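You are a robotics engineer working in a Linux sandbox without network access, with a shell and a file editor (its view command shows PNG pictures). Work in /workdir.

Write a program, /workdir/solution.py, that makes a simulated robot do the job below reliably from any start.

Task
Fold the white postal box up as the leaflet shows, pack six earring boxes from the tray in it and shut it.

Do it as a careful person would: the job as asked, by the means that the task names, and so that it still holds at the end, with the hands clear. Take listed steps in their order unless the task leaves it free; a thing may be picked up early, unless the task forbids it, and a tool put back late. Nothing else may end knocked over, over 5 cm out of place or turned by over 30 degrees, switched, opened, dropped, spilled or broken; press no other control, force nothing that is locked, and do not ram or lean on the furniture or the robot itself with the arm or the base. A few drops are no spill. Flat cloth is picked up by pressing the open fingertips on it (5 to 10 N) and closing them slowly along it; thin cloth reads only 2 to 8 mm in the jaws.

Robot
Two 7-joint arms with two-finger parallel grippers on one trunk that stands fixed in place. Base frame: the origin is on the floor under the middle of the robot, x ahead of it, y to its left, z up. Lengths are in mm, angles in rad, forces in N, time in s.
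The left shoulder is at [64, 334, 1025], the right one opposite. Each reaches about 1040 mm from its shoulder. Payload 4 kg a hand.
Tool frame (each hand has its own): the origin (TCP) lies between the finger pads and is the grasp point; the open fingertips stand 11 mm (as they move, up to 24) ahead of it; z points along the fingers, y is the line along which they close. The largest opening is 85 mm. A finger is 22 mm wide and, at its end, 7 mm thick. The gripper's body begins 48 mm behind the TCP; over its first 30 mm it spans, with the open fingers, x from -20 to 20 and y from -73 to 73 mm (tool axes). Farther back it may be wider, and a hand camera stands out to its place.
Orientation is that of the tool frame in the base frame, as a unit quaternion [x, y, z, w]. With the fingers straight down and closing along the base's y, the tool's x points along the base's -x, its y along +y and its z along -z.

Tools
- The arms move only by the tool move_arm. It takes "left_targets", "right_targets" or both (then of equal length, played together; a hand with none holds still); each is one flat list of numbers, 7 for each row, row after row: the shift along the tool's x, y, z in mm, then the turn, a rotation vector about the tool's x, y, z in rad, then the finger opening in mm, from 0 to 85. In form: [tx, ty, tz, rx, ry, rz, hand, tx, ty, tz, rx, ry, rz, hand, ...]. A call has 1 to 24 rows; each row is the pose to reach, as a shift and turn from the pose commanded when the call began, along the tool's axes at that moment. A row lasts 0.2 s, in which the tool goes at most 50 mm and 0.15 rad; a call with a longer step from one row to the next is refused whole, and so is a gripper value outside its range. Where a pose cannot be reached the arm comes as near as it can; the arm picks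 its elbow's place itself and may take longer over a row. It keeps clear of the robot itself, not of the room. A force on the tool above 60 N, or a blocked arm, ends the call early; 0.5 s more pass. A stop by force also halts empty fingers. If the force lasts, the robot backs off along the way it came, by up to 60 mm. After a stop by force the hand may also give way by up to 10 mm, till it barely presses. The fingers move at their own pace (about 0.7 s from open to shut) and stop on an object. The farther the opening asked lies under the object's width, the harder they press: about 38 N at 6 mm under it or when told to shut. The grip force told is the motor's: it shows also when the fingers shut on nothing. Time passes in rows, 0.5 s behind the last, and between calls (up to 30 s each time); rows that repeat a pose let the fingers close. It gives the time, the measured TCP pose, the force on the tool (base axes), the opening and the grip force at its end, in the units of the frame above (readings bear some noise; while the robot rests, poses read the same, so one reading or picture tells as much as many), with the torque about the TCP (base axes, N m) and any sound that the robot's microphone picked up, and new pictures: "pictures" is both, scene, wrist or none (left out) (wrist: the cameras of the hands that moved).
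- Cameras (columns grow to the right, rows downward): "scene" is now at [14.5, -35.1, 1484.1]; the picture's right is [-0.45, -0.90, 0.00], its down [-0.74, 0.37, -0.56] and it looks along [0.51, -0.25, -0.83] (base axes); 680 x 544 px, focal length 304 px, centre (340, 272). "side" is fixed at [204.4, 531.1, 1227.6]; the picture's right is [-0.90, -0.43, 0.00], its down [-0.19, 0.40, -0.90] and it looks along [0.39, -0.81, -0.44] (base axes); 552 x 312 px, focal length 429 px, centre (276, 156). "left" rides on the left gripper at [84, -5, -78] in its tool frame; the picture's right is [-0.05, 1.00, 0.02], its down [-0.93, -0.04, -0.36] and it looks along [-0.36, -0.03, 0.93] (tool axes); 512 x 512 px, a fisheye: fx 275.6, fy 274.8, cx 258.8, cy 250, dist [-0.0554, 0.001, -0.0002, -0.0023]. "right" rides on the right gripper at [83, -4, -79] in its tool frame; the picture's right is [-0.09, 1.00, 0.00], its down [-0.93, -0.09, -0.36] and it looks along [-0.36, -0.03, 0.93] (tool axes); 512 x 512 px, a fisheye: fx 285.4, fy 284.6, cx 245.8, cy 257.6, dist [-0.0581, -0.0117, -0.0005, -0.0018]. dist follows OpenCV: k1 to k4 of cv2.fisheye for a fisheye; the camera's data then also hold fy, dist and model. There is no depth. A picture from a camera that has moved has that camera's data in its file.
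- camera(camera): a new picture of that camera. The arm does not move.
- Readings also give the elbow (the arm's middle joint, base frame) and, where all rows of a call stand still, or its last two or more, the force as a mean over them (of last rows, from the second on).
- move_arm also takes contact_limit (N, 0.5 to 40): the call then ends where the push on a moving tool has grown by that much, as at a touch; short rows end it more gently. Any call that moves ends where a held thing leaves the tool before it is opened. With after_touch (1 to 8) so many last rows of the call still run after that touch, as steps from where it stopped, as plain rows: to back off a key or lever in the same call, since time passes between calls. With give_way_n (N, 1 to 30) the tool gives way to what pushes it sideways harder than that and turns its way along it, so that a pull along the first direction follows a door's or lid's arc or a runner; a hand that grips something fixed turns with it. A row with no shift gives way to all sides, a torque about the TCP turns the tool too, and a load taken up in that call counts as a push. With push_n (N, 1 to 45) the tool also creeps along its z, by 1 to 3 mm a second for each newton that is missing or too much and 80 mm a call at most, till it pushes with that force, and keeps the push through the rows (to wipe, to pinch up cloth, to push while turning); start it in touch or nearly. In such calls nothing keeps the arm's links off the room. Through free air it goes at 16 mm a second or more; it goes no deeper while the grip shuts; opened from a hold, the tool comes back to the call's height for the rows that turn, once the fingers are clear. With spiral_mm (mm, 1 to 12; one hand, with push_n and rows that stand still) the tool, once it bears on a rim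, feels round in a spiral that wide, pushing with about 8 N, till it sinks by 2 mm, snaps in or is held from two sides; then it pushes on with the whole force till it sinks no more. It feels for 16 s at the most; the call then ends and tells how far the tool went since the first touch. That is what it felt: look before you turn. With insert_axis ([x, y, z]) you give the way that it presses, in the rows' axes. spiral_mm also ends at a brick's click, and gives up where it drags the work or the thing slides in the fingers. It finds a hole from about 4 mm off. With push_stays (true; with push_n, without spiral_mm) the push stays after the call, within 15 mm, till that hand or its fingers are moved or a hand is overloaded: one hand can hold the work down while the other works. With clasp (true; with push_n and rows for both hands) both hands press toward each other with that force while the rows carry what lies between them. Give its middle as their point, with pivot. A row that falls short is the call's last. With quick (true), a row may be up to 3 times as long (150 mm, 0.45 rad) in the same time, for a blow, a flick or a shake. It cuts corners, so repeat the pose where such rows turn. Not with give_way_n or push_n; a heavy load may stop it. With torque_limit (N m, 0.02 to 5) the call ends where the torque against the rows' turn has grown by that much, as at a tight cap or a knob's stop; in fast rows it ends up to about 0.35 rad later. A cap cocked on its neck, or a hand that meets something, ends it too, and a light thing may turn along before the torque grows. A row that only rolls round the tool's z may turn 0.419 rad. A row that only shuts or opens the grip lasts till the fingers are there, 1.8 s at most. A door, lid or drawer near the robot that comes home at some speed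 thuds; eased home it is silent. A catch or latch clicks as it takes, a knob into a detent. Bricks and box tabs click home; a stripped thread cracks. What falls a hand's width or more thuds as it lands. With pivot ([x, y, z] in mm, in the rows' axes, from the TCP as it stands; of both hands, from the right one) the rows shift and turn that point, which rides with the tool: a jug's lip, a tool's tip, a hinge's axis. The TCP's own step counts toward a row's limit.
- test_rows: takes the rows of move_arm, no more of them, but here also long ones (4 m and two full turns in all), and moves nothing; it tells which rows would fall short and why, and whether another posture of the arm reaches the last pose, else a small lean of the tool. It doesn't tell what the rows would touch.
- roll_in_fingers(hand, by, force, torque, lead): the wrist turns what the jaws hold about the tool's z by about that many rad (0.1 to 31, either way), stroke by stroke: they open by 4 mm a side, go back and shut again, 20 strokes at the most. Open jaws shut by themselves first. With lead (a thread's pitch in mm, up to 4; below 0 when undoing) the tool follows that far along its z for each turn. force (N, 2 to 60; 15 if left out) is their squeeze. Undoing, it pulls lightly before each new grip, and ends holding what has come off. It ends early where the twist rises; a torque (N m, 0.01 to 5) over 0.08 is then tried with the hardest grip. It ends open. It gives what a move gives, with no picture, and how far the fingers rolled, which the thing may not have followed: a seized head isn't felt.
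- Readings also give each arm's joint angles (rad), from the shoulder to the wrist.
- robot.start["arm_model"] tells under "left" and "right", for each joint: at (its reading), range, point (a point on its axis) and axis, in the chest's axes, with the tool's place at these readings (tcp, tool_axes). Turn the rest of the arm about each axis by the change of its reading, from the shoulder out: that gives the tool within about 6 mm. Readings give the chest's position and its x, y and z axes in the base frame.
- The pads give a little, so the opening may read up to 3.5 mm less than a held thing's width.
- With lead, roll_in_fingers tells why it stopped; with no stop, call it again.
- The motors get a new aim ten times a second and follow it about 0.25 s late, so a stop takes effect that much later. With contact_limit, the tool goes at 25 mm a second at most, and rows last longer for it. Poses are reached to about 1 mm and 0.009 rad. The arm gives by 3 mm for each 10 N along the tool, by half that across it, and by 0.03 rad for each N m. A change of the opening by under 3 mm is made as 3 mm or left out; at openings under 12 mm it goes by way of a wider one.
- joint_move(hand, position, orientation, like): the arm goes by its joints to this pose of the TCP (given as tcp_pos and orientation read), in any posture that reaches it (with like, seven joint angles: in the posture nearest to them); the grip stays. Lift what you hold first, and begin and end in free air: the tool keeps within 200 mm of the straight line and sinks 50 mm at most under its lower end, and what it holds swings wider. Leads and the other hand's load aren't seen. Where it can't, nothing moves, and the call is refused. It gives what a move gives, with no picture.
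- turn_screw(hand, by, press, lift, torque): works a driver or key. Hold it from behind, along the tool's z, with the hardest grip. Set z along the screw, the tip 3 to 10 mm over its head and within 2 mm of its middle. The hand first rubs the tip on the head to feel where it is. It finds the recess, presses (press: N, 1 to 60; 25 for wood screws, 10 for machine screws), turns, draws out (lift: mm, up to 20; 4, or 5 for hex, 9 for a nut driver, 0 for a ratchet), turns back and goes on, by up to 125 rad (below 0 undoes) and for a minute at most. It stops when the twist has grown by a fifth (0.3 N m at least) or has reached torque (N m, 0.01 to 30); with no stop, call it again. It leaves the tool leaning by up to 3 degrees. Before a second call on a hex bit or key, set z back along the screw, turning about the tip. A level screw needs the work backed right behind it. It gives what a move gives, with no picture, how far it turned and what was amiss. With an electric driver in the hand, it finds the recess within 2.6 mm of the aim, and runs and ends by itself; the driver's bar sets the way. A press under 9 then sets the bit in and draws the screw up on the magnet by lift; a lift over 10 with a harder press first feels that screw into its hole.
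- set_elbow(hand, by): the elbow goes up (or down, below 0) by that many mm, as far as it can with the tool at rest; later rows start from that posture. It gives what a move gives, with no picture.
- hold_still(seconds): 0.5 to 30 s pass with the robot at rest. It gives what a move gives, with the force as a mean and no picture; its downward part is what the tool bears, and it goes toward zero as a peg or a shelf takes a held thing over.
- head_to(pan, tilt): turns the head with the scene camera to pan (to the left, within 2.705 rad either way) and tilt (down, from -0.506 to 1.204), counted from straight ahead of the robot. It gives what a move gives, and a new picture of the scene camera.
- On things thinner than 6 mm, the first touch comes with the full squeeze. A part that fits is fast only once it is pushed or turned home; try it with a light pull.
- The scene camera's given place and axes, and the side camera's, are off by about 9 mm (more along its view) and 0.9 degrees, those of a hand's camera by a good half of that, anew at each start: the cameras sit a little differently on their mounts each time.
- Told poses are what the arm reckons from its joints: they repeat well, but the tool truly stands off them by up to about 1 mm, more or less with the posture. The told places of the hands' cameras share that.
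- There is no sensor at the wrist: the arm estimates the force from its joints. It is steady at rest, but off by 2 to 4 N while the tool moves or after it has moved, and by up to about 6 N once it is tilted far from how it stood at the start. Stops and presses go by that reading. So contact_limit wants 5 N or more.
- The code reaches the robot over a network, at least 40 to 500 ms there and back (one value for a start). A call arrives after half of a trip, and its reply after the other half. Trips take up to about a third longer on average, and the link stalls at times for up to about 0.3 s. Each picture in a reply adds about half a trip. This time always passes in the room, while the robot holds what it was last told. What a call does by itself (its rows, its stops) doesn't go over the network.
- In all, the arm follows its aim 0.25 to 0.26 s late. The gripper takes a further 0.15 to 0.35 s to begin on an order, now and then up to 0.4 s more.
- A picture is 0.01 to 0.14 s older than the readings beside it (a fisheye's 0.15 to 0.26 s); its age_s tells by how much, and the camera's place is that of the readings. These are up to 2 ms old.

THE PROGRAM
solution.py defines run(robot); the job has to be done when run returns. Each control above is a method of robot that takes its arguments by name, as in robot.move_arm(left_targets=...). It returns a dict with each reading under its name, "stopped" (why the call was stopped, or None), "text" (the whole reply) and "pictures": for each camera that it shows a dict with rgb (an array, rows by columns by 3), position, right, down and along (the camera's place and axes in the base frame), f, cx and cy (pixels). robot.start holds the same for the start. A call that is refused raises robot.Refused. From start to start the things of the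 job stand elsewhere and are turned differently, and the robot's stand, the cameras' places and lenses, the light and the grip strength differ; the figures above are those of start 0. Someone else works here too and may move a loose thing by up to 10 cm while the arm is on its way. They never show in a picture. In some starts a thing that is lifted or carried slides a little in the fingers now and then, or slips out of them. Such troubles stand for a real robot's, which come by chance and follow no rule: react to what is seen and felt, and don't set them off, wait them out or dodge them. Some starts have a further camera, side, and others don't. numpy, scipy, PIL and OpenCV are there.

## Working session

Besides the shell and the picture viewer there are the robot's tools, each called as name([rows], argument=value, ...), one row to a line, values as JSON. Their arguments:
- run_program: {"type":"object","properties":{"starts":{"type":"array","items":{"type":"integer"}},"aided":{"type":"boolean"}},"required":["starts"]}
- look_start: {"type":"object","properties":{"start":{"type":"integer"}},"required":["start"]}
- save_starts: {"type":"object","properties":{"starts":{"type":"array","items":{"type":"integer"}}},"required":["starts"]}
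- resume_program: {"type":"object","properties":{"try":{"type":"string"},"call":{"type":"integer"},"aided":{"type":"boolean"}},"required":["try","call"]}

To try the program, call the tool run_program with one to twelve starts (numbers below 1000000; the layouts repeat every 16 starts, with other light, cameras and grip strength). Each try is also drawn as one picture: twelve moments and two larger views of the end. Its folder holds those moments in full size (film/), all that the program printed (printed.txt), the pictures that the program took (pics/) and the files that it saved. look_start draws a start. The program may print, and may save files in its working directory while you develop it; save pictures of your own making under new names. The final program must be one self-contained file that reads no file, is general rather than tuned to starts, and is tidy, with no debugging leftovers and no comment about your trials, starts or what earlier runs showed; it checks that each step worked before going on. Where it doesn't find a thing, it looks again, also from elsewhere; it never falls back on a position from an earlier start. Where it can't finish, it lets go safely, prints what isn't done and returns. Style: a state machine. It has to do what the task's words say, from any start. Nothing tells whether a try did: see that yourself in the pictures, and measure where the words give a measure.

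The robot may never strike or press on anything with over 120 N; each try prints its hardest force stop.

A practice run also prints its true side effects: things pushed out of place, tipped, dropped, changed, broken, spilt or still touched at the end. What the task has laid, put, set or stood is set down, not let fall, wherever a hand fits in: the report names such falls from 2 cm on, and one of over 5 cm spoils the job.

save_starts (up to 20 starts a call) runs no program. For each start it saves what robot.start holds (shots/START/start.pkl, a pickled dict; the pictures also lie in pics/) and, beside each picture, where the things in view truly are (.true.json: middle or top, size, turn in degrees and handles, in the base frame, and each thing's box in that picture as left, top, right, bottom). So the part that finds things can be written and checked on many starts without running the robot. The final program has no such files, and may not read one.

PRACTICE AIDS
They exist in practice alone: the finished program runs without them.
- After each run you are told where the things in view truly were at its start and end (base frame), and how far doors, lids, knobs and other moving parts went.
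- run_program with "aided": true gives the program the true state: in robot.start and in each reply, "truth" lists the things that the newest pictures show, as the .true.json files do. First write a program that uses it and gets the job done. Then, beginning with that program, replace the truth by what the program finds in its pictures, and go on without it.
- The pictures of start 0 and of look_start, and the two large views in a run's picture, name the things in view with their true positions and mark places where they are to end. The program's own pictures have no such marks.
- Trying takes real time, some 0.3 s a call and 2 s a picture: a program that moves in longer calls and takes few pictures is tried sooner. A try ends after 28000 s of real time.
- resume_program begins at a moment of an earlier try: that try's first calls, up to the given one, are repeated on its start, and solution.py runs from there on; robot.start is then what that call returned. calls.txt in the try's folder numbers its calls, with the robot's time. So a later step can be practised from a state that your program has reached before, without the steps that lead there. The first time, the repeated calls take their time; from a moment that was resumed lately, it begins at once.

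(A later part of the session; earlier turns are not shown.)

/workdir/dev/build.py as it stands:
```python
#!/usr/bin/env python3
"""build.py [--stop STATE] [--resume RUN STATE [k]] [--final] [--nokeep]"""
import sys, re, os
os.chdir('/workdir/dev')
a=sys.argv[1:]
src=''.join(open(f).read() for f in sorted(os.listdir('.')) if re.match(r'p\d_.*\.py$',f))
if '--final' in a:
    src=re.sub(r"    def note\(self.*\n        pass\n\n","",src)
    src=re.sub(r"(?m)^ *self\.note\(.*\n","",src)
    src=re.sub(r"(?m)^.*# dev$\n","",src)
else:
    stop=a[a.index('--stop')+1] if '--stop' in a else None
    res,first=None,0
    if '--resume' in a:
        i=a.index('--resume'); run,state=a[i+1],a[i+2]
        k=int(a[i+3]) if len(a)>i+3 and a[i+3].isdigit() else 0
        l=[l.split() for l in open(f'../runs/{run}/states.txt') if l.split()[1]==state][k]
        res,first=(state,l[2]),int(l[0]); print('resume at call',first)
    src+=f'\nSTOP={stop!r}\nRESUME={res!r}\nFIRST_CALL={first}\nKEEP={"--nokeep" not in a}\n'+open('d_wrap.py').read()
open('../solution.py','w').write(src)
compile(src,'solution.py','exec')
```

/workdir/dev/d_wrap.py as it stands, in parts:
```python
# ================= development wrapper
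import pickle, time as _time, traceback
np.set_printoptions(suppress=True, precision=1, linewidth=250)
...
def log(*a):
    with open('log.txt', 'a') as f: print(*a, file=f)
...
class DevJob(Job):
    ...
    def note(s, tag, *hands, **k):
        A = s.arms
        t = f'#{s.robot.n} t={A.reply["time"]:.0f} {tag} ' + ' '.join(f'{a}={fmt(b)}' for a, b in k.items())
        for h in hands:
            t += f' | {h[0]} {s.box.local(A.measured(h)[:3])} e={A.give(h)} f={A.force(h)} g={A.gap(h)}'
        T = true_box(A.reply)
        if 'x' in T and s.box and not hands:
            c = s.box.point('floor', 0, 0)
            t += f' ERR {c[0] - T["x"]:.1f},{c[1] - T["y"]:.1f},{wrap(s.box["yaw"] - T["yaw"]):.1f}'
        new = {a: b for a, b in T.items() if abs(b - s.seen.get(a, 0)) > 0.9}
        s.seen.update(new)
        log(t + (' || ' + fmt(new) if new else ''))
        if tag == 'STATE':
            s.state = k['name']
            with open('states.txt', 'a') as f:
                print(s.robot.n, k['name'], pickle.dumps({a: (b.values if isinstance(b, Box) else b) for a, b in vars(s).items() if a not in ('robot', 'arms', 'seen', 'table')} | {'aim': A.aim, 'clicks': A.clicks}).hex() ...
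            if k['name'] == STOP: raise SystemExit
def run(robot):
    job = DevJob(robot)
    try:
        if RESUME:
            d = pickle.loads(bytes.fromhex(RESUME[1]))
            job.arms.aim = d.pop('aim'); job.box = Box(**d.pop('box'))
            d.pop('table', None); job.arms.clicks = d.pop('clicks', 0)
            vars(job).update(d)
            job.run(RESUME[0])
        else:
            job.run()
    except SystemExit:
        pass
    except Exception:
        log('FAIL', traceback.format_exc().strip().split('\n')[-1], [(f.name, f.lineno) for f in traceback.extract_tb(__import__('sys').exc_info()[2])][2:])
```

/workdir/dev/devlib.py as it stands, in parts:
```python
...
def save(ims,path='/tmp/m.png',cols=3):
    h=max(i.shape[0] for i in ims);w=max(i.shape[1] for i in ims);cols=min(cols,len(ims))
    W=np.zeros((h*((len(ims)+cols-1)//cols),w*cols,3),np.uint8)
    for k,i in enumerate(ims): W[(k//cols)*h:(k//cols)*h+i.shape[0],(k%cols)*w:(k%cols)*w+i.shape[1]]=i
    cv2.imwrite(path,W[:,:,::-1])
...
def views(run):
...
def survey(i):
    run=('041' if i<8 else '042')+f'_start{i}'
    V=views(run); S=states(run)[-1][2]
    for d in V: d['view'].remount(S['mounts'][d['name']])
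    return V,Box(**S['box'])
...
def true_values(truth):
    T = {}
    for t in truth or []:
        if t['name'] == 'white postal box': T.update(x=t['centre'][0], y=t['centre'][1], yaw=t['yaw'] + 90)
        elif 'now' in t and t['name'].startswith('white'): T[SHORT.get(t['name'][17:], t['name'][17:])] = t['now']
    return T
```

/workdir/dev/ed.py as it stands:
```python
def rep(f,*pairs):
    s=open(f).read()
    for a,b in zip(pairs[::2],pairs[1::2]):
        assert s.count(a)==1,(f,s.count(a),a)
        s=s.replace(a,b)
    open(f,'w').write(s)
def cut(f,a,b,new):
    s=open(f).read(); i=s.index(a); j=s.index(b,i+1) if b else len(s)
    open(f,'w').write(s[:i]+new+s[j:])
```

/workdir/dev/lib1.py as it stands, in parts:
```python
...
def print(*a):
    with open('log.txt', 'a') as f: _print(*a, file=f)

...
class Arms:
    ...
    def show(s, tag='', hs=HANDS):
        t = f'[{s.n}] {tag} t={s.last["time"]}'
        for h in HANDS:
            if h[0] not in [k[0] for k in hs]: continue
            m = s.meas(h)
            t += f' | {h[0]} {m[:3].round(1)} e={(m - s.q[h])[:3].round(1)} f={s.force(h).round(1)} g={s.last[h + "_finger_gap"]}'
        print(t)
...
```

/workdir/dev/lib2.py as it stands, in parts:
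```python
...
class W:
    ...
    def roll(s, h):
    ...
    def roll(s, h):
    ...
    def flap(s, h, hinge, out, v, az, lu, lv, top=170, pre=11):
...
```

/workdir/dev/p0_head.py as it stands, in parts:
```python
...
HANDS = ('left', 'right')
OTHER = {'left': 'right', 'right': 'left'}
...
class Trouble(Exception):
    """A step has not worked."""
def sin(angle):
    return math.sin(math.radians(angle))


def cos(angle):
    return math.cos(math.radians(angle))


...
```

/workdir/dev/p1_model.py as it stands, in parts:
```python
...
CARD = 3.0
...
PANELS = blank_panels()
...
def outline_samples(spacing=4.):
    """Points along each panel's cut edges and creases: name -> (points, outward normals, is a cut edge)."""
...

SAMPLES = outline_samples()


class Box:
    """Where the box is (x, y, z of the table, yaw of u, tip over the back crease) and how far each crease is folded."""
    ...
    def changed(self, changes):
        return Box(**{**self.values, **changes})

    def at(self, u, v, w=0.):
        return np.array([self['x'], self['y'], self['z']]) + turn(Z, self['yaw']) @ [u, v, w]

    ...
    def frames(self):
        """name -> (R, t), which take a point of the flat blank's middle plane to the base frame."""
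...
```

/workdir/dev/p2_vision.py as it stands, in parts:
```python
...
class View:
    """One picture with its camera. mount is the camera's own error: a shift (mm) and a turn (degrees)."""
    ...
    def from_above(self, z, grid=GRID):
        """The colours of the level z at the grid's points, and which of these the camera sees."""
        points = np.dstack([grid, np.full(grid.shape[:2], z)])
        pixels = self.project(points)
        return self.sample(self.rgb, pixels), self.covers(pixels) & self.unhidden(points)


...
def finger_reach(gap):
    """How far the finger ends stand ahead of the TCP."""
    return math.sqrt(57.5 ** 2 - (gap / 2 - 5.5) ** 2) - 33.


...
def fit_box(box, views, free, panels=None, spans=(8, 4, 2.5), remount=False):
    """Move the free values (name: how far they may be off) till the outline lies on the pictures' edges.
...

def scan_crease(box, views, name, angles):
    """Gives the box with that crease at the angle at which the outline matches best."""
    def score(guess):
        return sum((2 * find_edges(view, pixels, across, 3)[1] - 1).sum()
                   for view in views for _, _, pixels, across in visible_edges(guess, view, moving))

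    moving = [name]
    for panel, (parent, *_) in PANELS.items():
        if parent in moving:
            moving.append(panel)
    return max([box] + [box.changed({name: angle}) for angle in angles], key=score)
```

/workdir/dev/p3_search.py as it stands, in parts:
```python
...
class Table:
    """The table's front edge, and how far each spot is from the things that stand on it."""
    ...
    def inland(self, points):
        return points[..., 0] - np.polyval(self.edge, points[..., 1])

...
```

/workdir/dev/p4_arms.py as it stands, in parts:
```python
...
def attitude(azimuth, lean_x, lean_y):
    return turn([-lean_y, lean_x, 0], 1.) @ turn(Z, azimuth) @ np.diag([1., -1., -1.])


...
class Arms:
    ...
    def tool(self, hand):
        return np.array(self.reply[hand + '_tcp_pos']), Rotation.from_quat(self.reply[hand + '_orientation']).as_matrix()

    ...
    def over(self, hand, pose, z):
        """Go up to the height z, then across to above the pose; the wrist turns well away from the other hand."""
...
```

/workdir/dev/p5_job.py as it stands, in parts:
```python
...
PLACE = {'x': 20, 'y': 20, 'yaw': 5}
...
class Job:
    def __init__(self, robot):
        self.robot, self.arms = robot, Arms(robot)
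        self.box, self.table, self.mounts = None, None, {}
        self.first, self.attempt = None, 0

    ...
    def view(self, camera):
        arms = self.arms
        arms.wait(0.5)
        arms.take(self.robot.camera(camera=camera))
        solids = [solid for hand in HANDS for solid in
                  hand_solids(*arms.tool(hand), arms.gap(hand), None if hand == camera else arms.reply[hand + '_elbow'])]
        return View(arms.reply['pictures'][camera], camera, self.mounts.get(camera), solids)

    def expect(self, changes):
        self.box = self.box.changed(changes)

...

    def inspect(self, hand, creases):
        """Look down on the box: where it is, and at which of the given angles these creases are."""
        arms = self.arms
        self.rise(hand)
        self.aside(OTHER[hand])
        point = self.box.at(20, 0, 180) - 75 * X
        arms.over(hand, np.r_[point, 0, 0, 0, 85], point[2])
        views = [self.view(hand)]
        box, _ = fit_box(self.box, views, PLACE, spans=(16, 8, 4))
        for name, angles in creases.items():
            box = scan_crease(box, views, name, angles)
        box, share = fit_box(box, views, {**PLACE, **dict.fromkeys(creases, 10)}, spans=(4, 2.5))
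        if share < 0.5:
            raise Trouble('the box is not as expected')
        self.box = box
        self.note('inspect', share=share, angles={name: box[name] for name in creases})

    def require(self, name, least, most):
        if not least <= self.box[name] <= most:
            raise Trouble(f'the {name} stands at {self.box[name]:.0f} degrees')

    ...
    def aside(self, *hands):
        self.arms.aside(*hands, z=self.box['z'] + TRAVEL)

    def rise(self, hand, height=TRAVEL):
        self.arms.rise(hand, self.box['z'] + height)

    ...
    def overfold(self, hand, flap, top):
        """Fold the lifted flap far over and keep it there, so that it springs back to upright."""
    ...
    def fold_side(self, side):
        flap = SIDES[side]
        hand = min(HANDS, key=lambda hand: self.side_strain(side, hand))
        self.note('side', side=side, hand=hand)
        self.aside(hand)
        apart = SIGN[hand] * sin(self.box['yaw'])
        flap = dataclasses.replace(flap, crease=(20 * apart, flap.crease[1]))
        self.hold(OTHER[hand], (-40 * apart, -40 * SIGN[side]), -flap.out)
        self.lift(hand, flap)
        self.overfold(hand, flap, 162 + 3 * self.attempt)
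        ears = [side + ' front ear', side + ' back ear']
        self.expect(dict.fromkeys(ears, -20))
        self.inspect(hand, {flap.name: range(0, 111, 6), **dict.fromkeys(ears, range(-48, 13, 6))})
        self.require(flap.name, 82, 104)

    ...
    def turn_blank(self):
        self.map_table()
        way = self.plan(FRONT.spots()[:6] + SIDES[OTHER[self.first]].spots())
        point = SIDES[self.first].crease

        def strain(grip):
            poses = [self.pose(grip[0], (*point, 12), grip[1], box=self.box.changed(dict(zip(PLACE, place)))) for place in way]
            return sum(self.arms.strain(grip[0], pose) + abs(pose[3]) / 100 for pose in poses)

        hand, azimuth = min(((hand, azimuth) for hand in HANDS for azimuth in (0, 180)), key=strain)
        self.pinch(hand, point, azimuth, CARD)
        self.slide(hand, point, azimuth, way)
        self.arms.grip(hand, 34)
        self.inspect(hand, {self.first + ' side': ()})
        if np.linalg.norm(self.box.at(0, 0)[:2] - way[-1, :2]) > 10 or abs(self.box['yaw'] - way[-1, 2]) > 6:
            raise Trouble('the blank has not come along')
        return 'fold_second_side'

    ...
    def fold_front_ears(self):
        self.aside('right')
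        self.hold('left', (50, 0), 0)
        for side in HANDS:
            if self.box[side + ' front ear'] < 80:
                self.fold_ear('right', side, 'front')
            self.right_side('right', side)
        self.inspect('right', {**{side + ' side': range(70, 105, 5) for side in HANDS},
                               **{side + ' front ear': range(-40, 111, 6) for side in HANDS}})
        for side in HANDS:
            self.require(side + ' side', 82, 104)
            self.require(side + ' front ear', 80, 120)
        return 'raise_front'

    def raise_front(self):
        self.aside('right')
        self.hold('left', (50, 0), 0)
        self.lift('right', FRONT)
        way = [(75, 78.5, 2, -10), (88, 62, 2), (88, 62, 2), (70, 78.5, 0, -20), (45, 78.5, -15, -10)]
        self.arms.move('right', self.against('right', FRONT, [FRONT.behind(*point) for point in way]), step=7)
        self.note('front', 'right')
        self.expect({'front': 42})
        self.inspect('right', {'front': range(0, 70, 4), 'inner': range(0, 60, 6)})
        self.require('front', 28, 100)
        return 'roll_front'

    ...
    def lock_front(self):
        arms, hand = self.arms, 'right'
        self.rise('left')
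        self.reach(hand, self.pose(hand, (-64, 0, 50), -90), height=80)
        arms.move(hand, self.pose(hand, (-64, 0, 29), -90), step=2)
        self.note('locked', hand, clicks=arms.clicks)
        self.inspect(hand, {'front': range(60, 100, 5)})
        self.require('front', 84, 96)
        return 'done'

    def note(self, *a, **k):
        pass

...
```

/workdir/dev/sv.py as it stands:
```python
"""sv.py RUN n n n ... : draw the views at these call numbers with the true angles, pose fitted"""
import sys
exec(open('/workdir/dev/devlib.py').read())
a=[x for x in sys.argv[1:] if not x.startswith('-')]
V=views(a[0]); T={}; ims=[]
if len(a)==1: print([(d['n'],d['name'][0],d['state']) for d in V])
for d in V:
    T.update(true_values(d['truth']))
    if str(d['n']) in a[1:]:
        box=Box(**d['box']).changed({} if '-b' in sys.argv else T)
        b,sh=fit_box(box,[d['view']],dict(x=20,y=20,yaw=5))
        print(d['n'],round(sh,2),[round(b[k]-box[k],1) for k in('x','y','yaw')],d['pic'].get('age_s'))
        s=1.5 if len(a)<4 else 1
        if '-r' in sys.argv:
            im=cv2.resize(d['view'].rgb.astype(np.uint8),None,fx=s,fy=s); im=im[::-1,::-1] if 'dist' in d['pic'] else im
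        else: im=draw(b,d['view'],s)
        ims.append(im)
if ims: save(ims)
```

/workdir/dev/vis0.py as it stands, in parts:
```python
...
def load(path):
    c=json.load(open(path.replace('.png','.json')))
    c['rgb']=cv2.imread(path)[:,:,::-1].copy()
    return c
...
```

View /tmp/m.png

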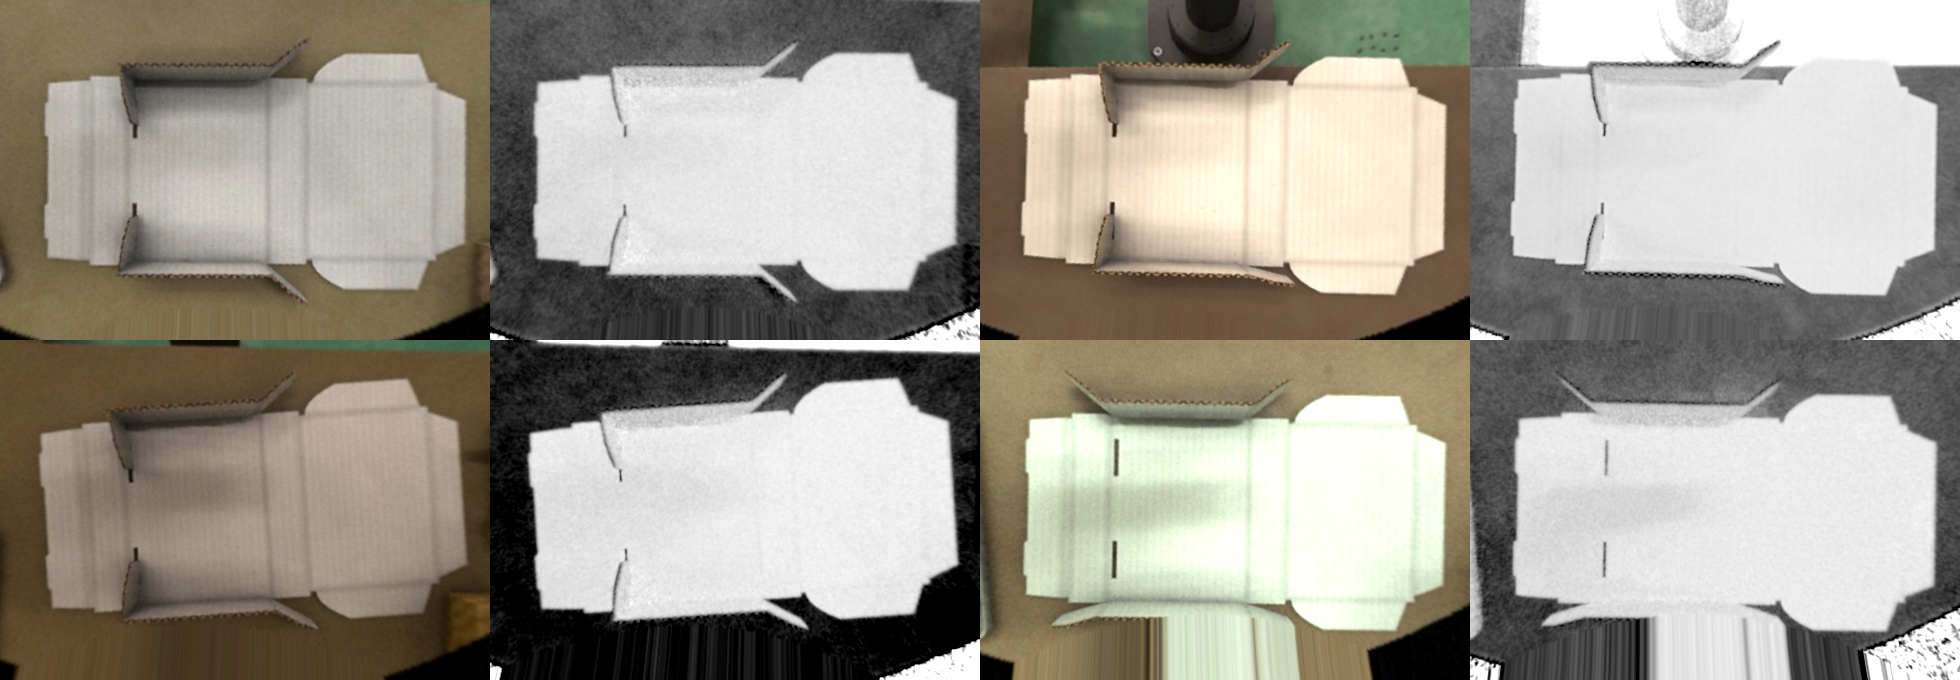

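```bash
cd /workdir/dev && python - <<'EOF'
from ed import *
cut('p2_vision.py','\n\ndef scan_crease',None,'''
def tint(rgb):
    """Colour without brightness, so that shadows don't show."""
    red, green, blue = np.moveaxis(np.log(cv2.GaussianBlur(rgb, (0, 0), 0.6) + 3), -1, 0)
    return np.dstack([red - blue, green - (red + blue) / 2])


def white_faces(box, eye, origin, shape):
    """The box's white faces as they appear against the table, in cells of 1 mm; its cut edges are brown."""
    polygons = []
    for name, (R, t) in box.frames().items():
        outline = PANELS[name][3]
        depth = np.sign((eye - t) @ R[:, 2]) * CARD * R[:, 2]
        face = outline @ R[:, :2].T + t + depth / 2
        polygons.append((face, 255))
        for a, b in zip(face[CUT_EDGES[name]], np.roll(face, -1, 0)[CUT_EDGES[name]]):
            if (eye - a) @ np.cross(R[:, 2], b - a) > 0:
                polygons.append((np.array([a, b, b - depth, a - depth]), 0))
    image = np.zeros((3 * shape[0], 3 * shape[1]), np.uint8)
    for corners, value in sorted(polygons, key=lambda polygon: polygon[0][:, 2].mean()):
        cast = eye + (corners - eye) * ((eye[2] - box['z']) / np.maximum(eye[2] - corners[:, 2:], 20))
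        cv2.fillPoly(image, [np.round(16 * (3 * (cast[:, :2] - origin)[:, ::-1] + 1)).astype(np.int32)], value, shift=4)
    image = cv2.resize(image, shape[::-1], interpolation=cv2.INTER_AREA)
    return cv2.GaussianBlur(image.astype(np.float32) / 255, (0, 0), 1.2)


def read_creases(box, view, creases):
    """Gives the box with each of these creases (name: least and most angle) as the picture shows it."""
    origin = box.at(40, 0)[:2] - 260
    rgb, seen = view.from_above(box['z'], np.moveaxis(np.mgrid[:520, :520], 0, -1) + origin)
    colour, faces = tint(rgb), white_faces(box, view.eye, origin, seen.shape)
    off_white = np.linalg.norm(colour - np.median(colour[seen & (faces > 0.9)], 0), axis=2)
    near = seen & (faces < 0.1) & ndimage.maximum_filter(faces > 0.9, 41)
    white = np.clip(1.1 - 1.2 * off_white / np.median(off_white[near]), 0, 1)

    def misfit(guess):
        return ((white_faces(guess, view.eye, origin, seen.shape) - white) ** 2)[seen].sum()

    for step, reach in ((5, 360), (2, 10), (1, 2)):
        for name, (least, most) in creases.items():
            angles = np.arange(max(least, box[name] - reach), min(most, box[name] + reach) + 0.1, step)
            box = min([box] + [box.changed({name: angle}) for angle in angles], key=misfit)
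    read_creases.debug = white * seen, white_faces(box, view.eye, origin, seen.shape)  # dev
    return box


''')
rep('p1_model.py','''SAMPLES = outline_samples()
''','''SAMPLES = outline_samples()
CUT_EDGES = {name: [SAMPLES[name][2][np.linalg.norm(SAMPLES[name][0] - middle, axis=1).argmin()]
                    for middle in (outline + np.roll(outline, -1, 0)) / 2] for name, (_, _, _, outline) in PANELS.items()}
''')
EOF
cat > t1.py <<'EOF'
exec(open('/workdir/dev/devlib.py').read())
ims=[]
for run in ('044_start4','044_start7','044_start15','044_start2','043_start0','043_start4','043_start7','043_start15'):
  T={}
  for d in views(run):
    T.update(true_values(d['truth']))
    if not d['box'] or d['name']=='scene' or d['state']=='calibrate': continue
    box=Box(**d['box']); v=d['view']
    if v.eye[2]-box['z']<250: continue
    box,sh=fit_box(box,[v],dict(x=20,y=20,yaw=5),spans=(16,8,4,2.5))
    cr={}
    for s in HANDS:
        if box[s+' side']>30: cr.update({s+' side':(0,120),s+' front ear':(-60,120),s+' back ear':(-60,120)})
    if box['front']>0: cr={'front':(0,100),'inner':(0,60)}
    t=time.time(); b=read_creases(box,v,cr)
    print(run,d['n'],f'{time.time()-t:.1f}s',' '.join(f"{''.join(w[0] for w in k.split())}={b[k]:.0f}/{T.get(k,0):.0f}" for k in cr))
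    if d['n']>130: ims+=[np.dstack([i*255]*3).astype(np.uint8)[100:420] for i in read_creases.debug]
save(ims[:12],cols=4)
EOF
python t1.py
```

```text
044_start4 63 1.3s rs=94/94 rfe=-42/-40 rbe=-43/-40
044_start4 79 1.3s rs=88/90 rfe=-40/-40 rbe=-41/-40
044_start4 106 2.0s ls=93/94 lfe=-39/-39 lbe=-38/-39 rs=88/90 rfe=-42/-40 rbe=-40/-40
044_start4 140 1.9s ls=92/92 lfe=98/98 lbe=-38/-39 rs=89/92 rfe=98/97 rbe=-40/-40
044_start7 65 1.2s ls=96/94 lfe=-38/-39 lbe=-38/-39
044_start7 80 1.3s ls=92/90 lfe=-39/-39 lbe=-36/-39
044_start7 106 1.9s ls=90/90 lfe=-37/-39 lbe=-39/-39 rs=85/87 rfe=-13/0 rbe=-13/0
044_start7 139 1.9s ls=24/92 lfe=117/98 lbe=-50/-39 rs=94/95 rfe=94/95 rbe=-13/-13
044_start15 63 1.2s rs=90/92 rfe=-31/-0 rbe=-35/0
044_start15 78 1.2s rs=89/90 rfe=-31/-32 rbe=-32/-32
044_start15 106 2.0s ls=94/94 lfe=-38/-39 lbe=-39/-39 rs=89/90 rfe=-31/-32 rbe=-32/-32
044_start15 139 1.9s ls=93/92 lfe=-38/97 lbe=-37/-39 rs=90/92 rfe=100/97 rbe=-31/-32
044_start2 63 1.2s ls=94/94 lfe=-38/-39 lbe=-41/-39
044_start2 79 1.2s ls=90/90 lfe=-41/-39 lbe=-39/-39
044_start2 106 2.0s ls=90/90 lfe=-40/-39 lbe=-39/-39 rs=87/88 rfe=-19/0 rbe=-15/0
043_start0 50 1.2s ls=86/87 lfe=-12/-13 lbe=-14/-13
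043_start0 63 1.2s ls=88/87 lfe=-14/-13 lbe=-13/-13
043_start0 85 1.9s ls=88/87 lfe=-15/-13 lbe=-13/-13 rs=85/86 rfe=-10/-0 rbe=-10/-11
043_start0 118 2.1s ls=88/87 lfe=97/94 lbe=-13/-13 rs=85/86 rfe=94/90 rbe=-9/-11
043_start0 138 0.8s f=43/40 i=0/1
043_start15 51 1.1s rs=83/86 rfe=-11/0 rbe=-10/-11
043_start15 64 1.1s rs=83/86 rfe=-11/-11 rbe=-11/-11
```

View /tmp/m.png

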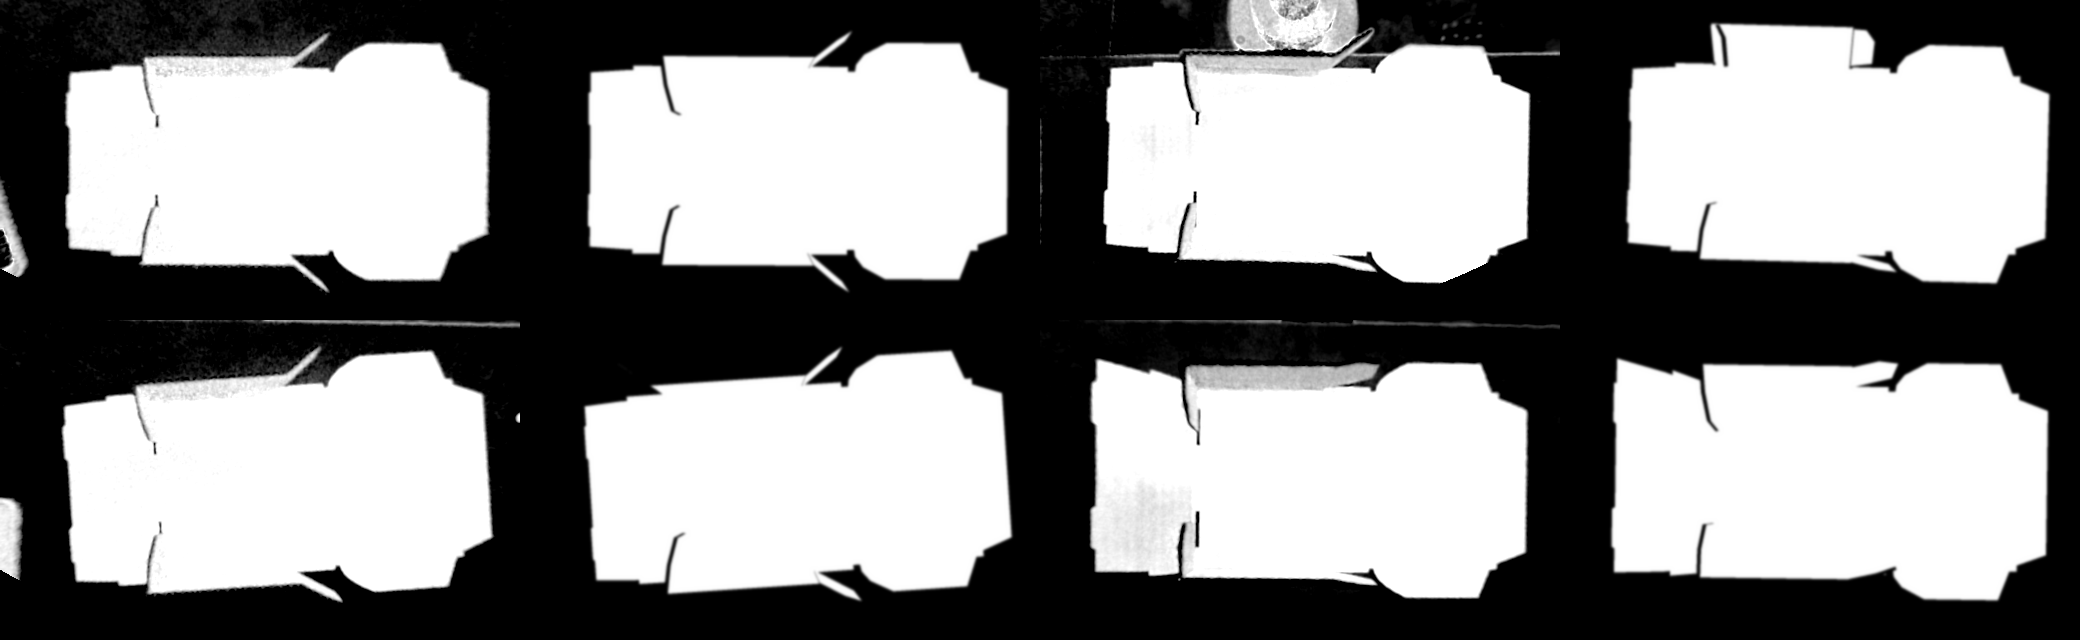

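```bash
cd /workdir/dev && python - <<'EOF'
from ed import *
rep('p2_vision.py','a - depth]), 0))','a - depth]), 70))','def read_creases(box, view, creases):','def read_creases(box, view, table, creases):',
"    rgb, seen = view.from_above(box['z'], np.moveaxis(np.mgrid[:520, :520], 0, -1) + origin)\n","    grid = np.moveaxis(np.mgrid[:520, :520], 0, -1) + origin\n    rgb, seen = view.from_above(box['z'], grid)\n",
"""    def misfit(guess):
        return ((white_faces(guess, view.eye, origin, seen.shape) - white) ** 2)[seen].sum()
""","""    least_miss = np.where(table.inland(grid) > 5, -1, -0.1)  # beyond the table, other things may be white too

    def misfit(guess):
        return (np.maximum(white_faces(guess, view.eye, origin, seen.shape) - white, least_miss) ** 2)[seen].sum()
""","0, 1)\n\n    least","0, 1)\n    least",
"    read_creases.debug =","    read_creases.misfit = misfit  # dev\n    read_creases.debug =")
rep('t1.py',"    if not d['box'] or","    if d['name']=='scene' and d['state']=='fold_first_side': table=Table(d['view'],Box(**d['box']))\n    if not d['box'] or","read_creases(box,v,cr)","read_creases(box,v,table,cr)",
"    if d['n']>130:","    if d['state']=='fold_front_ears':\n        for s in HANDS: print('    ',[round(read_creases.misfit(b.changed({s+' front ear':a}))-read_creases.misfit(b)) for a in range(-60,121,10)])\n    if d['n']>130:")
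EOF
python t1.py
```

```text
044_start4 63 1.3s rs=95/94 rfe=-38/-40 rbe=-42/-40
044_start4 79 1.3s rs=89/90 rfe=-40/-40 rbe=-40/-40
044_start4 106 2.0s ls=94/94 lfe=-39/-39 lbe=-38/-39 rs=89/90 rfe=-41/-40 rbe=-40/-40
044_start4 140 2.1s ls=93/92 lfe=98/98 lbe=-38/-39 rs=90/92 rfe=99/97 rbe=-40/-40
     [154, 66, 42, 103, 225, 317, 334, 207, 113, 114, 110, 103, 100, 92, 91, 77, 9, 75, 92]
     [180, 79, 77, 177, 300, 383, 348, 188, 102, 111, 108, 105, 104, 100, 98, 84, 10, 92, 109]
044_start7 65 1.3s ls=97/94 lfe=-38/-39 lbe=-37/-39
044_start7 80 1.2s ls=99/90 lfe=-39/-39 lbe=-38/-39
044_start7 106 2.0s ls=97/90 lfe=-37/-39 lbe=-39/-39 rs=86/87 rfe=-13/0 rbe=-13/0
044_start7 139 2.1s ls=97/92 lfe=97/98 lbe=-39/-39 rs=95/95 rfe=94/95 rbe=-13/-13
     [321, 233, 141, 134, 205, 243, 261, 159, 184, 188, 188, 183, 183, 183, 171, 123, 36, 146, 163]
     [324, 226, 147, 173, 269, 353, 320, 171, 181, 191, 188, 195, 191, 184, 168, 73, 96, 163, 186]
044_start15 63 1.2s rs=91/92 rfe=-31/-0 rbe=-34/0
044_start15 78 1.3s rs=90/90 rfe=-31/-32 rbe=-32/-32
044_start15 106 2.2s ls=95/94 lfe=-39/-39 lbe=-39/-39 rs=90/90 rfe=-31/-32 rbe=-32/-32
044_start15 139 2.2s ls=93/92 lfe=100/97 lbe=-37/-39 rs=90/92 rfe=99/97 rbe=-31/-32
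     [230, 113, 28, 87, 217, 328, 345, 214, 111, 104, 96, 94, 85, 84, 78, 75, 0, 60, 73]
     [56, 52, 49, 122, 288, 406, 398, 258, 135, 118, 118, 111, 112, 105, 99, 94, 0, 86, 99]
044_start2 63 1.2s ls=95/94 lfe=-36/-39 lbe=-41/-39
044_start2 79 1.3s ls=92/90 lfe=-40/-39 lbe=-39/-39
044_start2 106 1.9s ls=92/90 lfe=-39/-39 lbe=-39/-39 rs=88/88 rfe=-19/0 rbe=-15/0
043_start0 50 1.1s ls=88/87 lfe=-13/-13 lbe=-15/-13
043_start0 63 1.2s ls=91/87 lfe=-15/-13 lbe=-14/-13
043_start0 85 1.8s ls=90/87 lfe=-15/-13 lbe=-13/-13 rs=86/86 rfe=-10/-0 rbe=-10/-11
043_start0 118 1.9s ls=90/87 lfe=97/94 lbe=-13/-13 rs=86/86 rfe=94/90 rbe=-9/-11
     [132, 117, 266, 414, 570, 686, 678, 541, 369, 279, 251, 226, 207, 190, 175, 132, 31, 99, 137]
     [332, 238, 142, 120, 201, 294, 289, 163, 160, 166, 167, 172, 172, 168, 165, 65, 60, 86, 141]
043_start0 138 0.9s f=43/40 i=0/1
043_start15 51 1.2s rs=84/86 rfe=-11/0 rbe=-10/-11
043_start15 64 1.3s rs=84/86 rfe=-11/-11 rbe=-10/-11
```

```bash
cd /workdir && ls shots | tr '\n' ' '; python - <<'EOF'
import json,glob,numpy as np
for s in sorted(int(x.split('/')[-1]) for x in glob.glob('shots/*')):
    T={}
    for f in glob.glob(f'shots/{s}/pics/*.true.json'):
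        j=json.load(open(f))
        for t in (j if isinstance(j,list) else j.get('things',[])): T[t['name']]=t
    if s==0:
        print(list(T)); 
        for k,t in T.items():
            if k in('earring box 1','tray','grey tray') or 'goal' in str(t): print(t)
    E=[t for k,t in T.items() if 'earring' in k]
    tr=[t for k,t in T.items() if 'tray' in k and 'earring' not in k]
    print(s,len(E),sorted({round(t.get('tilt',0)) for t in E}),[np.round(t['centre'][:2]).tolist() for t in tr],[round(t['yaw']) for t in tr], np.min([t['centre'][:2] for t in E],0), np.max([t['centre'][:2] for t in E],0))
EOF
```

```text
0 1 10 11 12 13 14 15 2 3 4 5 6 7 8 9 ['white postal box', 'earring box', 'white postal box inside', 'tray', 'white postal box front wall', 'white postal box left front ear', 'white postal box left side', 'white postal box wall top', 'white postal box inner wall', 'white postal box back wall', 'white postal box left back ear']
{'name': 'tray', 'centre': [501.0, -389.0, 749.0], 'size': [150.0, 222.0, 11.0], 'yaw': -90.0, 'tilt': 0, 'foot_top_z': [744.0, 755.0], 'box': [65, 177, 149, 298]}
0 1 [0] [[501.0, -389.0]] [-90] [ 574. -339.] [ 574. -339.]
1 1 [0] [] [] [ 556. -318.] [ 556. -318.]
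2 1 [0] [[469.0, -292.0]] [-85] [ 403. -260.] [ 403. -260.]
3 1 [0] [] [] [ 478. -329.] [ 478. -329.]
4 1 [0] [[476.0, -389.0]] [-71] [ 472. -351.] [ 472. -351.]
5 1 [0] [[585.0, -347.0]] [105] [ 525. -401.] [ 525. -401.]
6 1 [0] [] [] [ 594. -353.] [ 594. -353.]
7 1 [0] [[604.0, -344.0]] [90] [ 656. -300.] [ 656. -300.]
8 1 [0] [] [] [ 540. -363.] [ 540. -363.]
9 1 [0] [[540.0, -371.0]] [97] [ 473. -401.] [ 473. -401.]
10 1 [0] [] [] [ 621. -201.] [ 621. -201.]
11 1 [0] [] [] [ 591. -388.] [ 591. -388.]
12 1 [0] [[537.0, -281.0]] [-80] [ 471. -337.] [ 471. -337.]
13 1 [0] [] [] [ 572. -352.] [ 572. -352.]
14 1 [0] [] [] [ 435. -201.] [ 435. -201.]
15 1 [0] [] [] [ 608. -222.] [ 608. -222.]
```

```bash
cd /workdir && python - <<'EOF'
import json,glob,numpy as np
for s in range(16):
    E={}
    for f in glob.glob(f'shots/{s}/pics/*.true.json'):
        j=json.load(open(f))
        for t in (j if isinstance(j,list) else j.get('things',[])):
            if t['name']=='earring box': E[tuple(t['centre'])]=t
            if s==0 and t['name'].endswith('inside') and 'scene' in f: print(t)
    E=list(E.values())
    if s==0: print(E[0])
    print(s,len(E),sorted({round(t.get('tilt',0)) for t in E}), np.min([t['centre'] for t in E],0), np.max([t['centre'] for t in E],0), {tuple(t['size']) for t in E})
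EOF
cd dev; python sv.py 041_start2; python - <<'EOF'
exec(open('/workdir/dev/devlib.py').read())
ims=[]
for i in (0,2,5,10,14,15):
    V,box=survey(i); v=[d['view'] for d in V if d['name']=='scene'][-1]
    g=np.moveaxis(np.mgrid[250:850:1.5,-600:450:1.5],0,-1)
    ims.append(v.from_above(box['z'],g)[0].astype(np.uint8)[::-1,::-1])
save(ims,cols=3)
EOF
```

```text
{'name': 'white postal box inside', 'top': [483.0, -142.0, 747.0], 'size': [156.0, 101.0], 'yaw': -109.0}
{'name': 'earring box', 'centre': [419.0, -414.0, 756.0], 'size': [39.0, 39.0, 16.0], 'yaw': 16.0, 'tilt': 0, 'foot_top_z': [748.0, 764.0], 'box': [70, 187, 98, 217]}
0 6 [0] [ 419. -415.  756.] [ 574. -339.  756.] {(39.0, 39.0, 16.0)}
1 6 [0] [ 409. -404.  749.] [ 570. -318.  749.] {(39.0, 39.0, 16.0)}
2 6 [0] [ 388. -338.  745.] [ 538. -246.  745.] {(39.0, 39.0, 16.0)}
3 6 [0] [ 416. -329.  748.] [ 558. -227.  748.] {(39.0, 39.0, 16.0)}
4 6 [0] [ 407. -447.  742.] [ 543. -319.  742.] {(39.0, 39.0, 16.0)}
5 6 [0] [ 507. -401.  745.] [ 656. -285.  745.] {(39.0, 39.0, 16.0)}
6 6 [0] [ 497. -367.  747.] [ 653. -251.  747.] {(39.0, 39.0, 16.0)}
7 6 [0] [ 530. -395.  744.] [ 684. -300.  744.] {(39.0, 39.0, 16.0)}
8 6 [0] [ 539. -381.  746.] [ 692. -295.  746.] {(39.0, 39.0, 16.0)}
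9 6 [0] [ 456. -401.  749.] [ 609. -335.  749.] {(39.0, 39.0, 16.0)}
10 6 [0] [ 453. -275.  746.] [ 621. -201.  746.] {(39.0, 39.0, 16.0)}
11 6 [0] [ 441. -388.  747.] [ 591. -306.  747.] {(39.0, 39.0, 16.0)}
12 6 [0] [ 460. -337.  762.] [ 611. -219.  762.] {(39.0, 39.0, 16.0)}
13 6 [0] [ 525. -377.  757.] [ 680. -260.  757.] {(39.0, 39.0, 16.0)}
14 6 [0] [ 435. -270.  759.] [ 585. -133.  759.] {(39.0, 39.0, 16.0)}
15 6 [0] [ 467. -298.  760.] [ 611. -218.  760.] {(39.0, 39.0, 16.0)}
[(4, 's', ''), (7, 'l', ''), (9, 'l', ''), (11, 'l', ''), (18, 'r', ''), (20, 'r', ''), (22, 'r', ''), (27, 's', '')]
```

View /tmp/m.png

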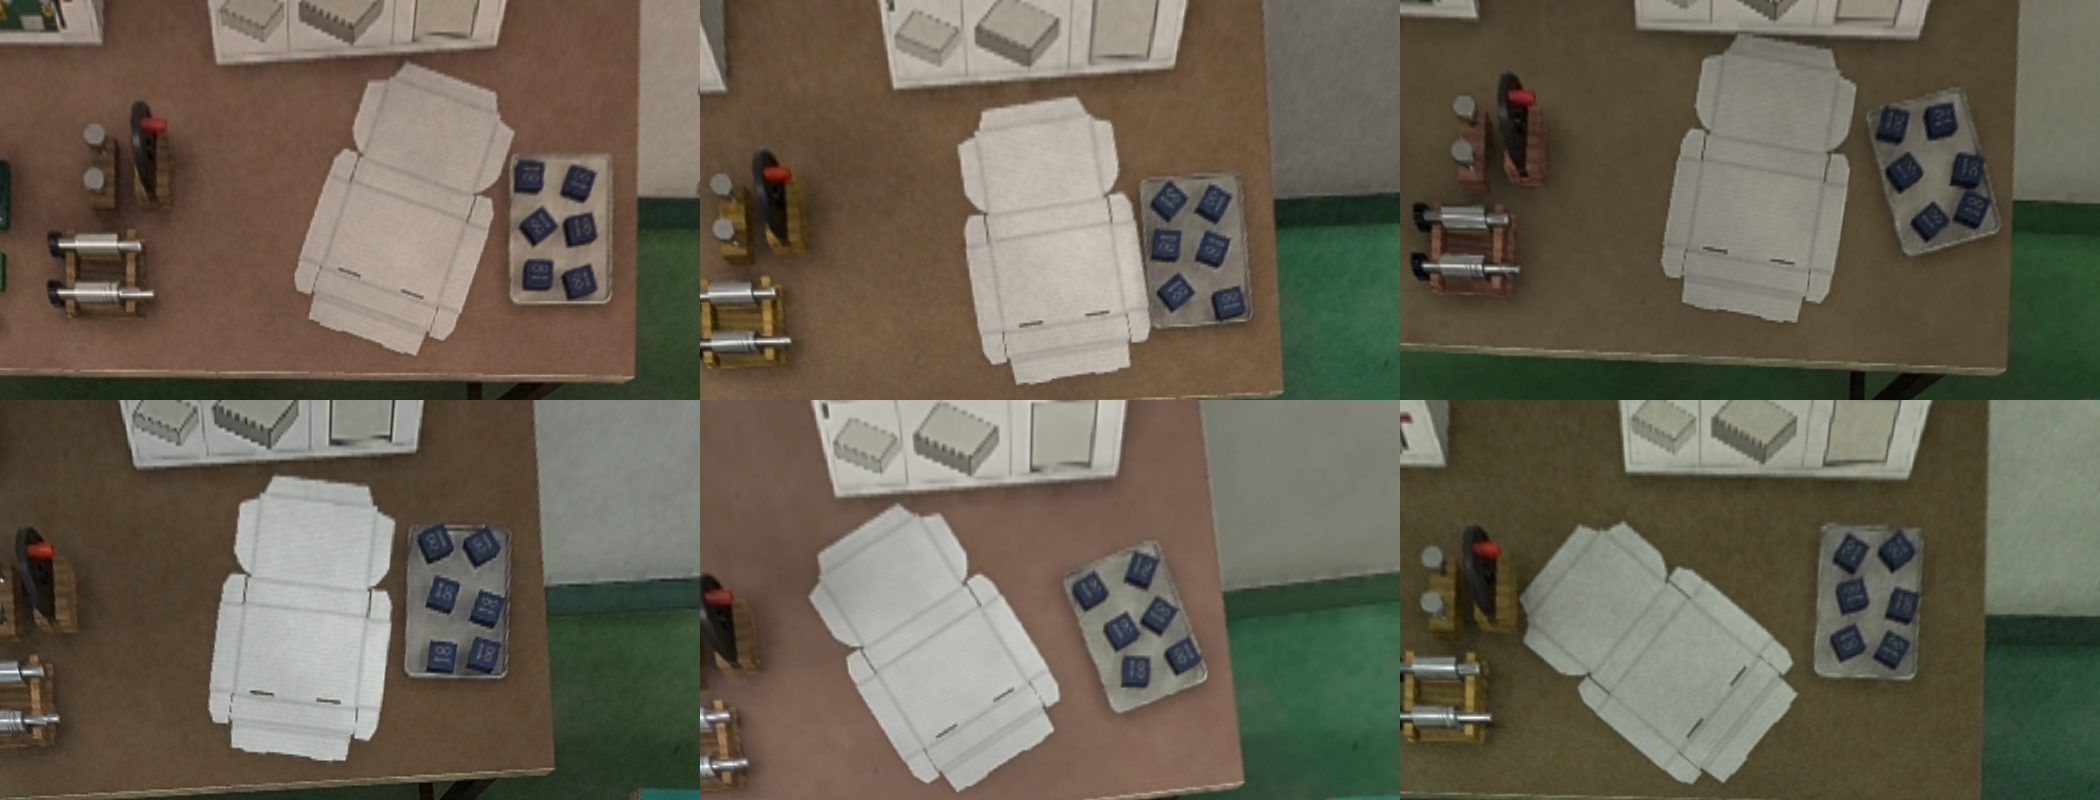

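```bash
cd /workdir/dev && python - <<'EOF'
from ed import *
cut('p5_job.py','    def inspect(','    def require(','''    def look_down(self, hand, point, distance, azimuth=0):
        """A picture with the point in the middle of the part that the fingers leave free."""
        arms, (eye, sight) = self.arms, self.sights[hand]
        R = attitude(azimuth, 0, 0)
        tips = point + R @ (finger_reach(85) * Z - eye - distance * sight)
        arms.over(hand, np.r_[tips, azimuth, 0, 0, 85], tips[2])
        return self.view(hand)

    def inspect(self, hand, creases, u=0, distance=280):
        """Look down on the box: where it is, and how far these creases (name: least and most angle) are folded."""
        self.rise(hand)
        self.aside(OTHER[hand])
        view = self.look_down(hand, self.box.at(u, 0), distance)
        box, _ = fit_box(self.box, [view], PLACE, spans=(16, 8, 4))
        box = read_creases(box, view, self.table, creases)
        box, share = fit_box(box, [view], PLACE, spans=(4, 2.5))
        self.note('inspect', share=share, angles={name: box[name] for name in creases})
        if share < 0.5:
            raise Trouble('the box is not as expected')
        self.box = box

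''')
rep('p5_job.py',"self.box, self.table, self.mounts = None, None, {}","self.box, self.table, self.mounts, self.sights = None, None, {}, {}",
"""        return View(arms.reply['pictures'][camera], camera, self.mounts.get(camera), solids)
""","""        view = View(arms.reply['pictures'][camera], camera, self.mounts.get(camera), solids)
        if camera in HANDS:
            tcp, R = arms.tool(camera)
            self.sights[camera] = (view.eye - tcp) @ R, view.R @ [0, -sin(22), cos(22)] @ R
        return view
""",
"self.overfold(hand, flap, 162 + 3 * self.attempt)","self.overfold(hand, flap, 161 + 3 * self.attempt)",
"self.expect(dict.fromkeys(ears, -20))","self.expect(dict.fromkeys(ears, -30))",
"{flap.name: range(0, 111, 6), **dict.fromkeys(ears, range(-48, 13, 6))}","{flap.name: (0, 115), **dict.fromkeys(ears, (-50, 15))}",
"self.require(flap.name, 82, 104)","self.require(flap.name, 82, 112)",
"{self.first + ' side': ()}","{self.first + ' side': (70, 115)}",
"""{**{side + ' side': range(70, 105, 5) for side in HANDS},
                               **{side + ' front ear': range(-40, 111, 6) for side in HANDS}})""","""{**{side + ' side': (60, 115) for side in HANDS},
                               **{side + ' front ear': (-45, 115) for side in HANDS}}, u=-30)""",
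"self.require(side + ' side', 82, 104)","self.require(side + ' side', 82, 112)",
"{'front': range(0, 70, 4), 'inner': range(0, 60, 6)}","{'front': (0, 70), 'inner': (0, 60)}, u=-30",
"{'front': range(60, 100, 5)}","{'front': (40, 100), 'top': (0, 100), 'inner': (0, 100)}, u=-30")
rep('d_wrap.py',"if a not in ('robot', 'arms', 'seen', 'table')}","if a not in ('robot', 'arms', 'seen', 'table')} | {'edge': s.table and s.table.edge, 'space': s.table and zlib.compress(pickle.dumps(s.table.space.astype(np.int16)))}",
"import pickle,","import zlib, pickle,",
"            d.pop('table', None);","            job.table = Table.__new__(Table); job.table.edge = d.pop('edge'); sp = d.pop('space'); job.table.space = sp and pickle.loads(zlib.decompress(sp)).astype(float)\n            d.pop('table', None);")
EOF
./build.py
```

```text
(no output)
```

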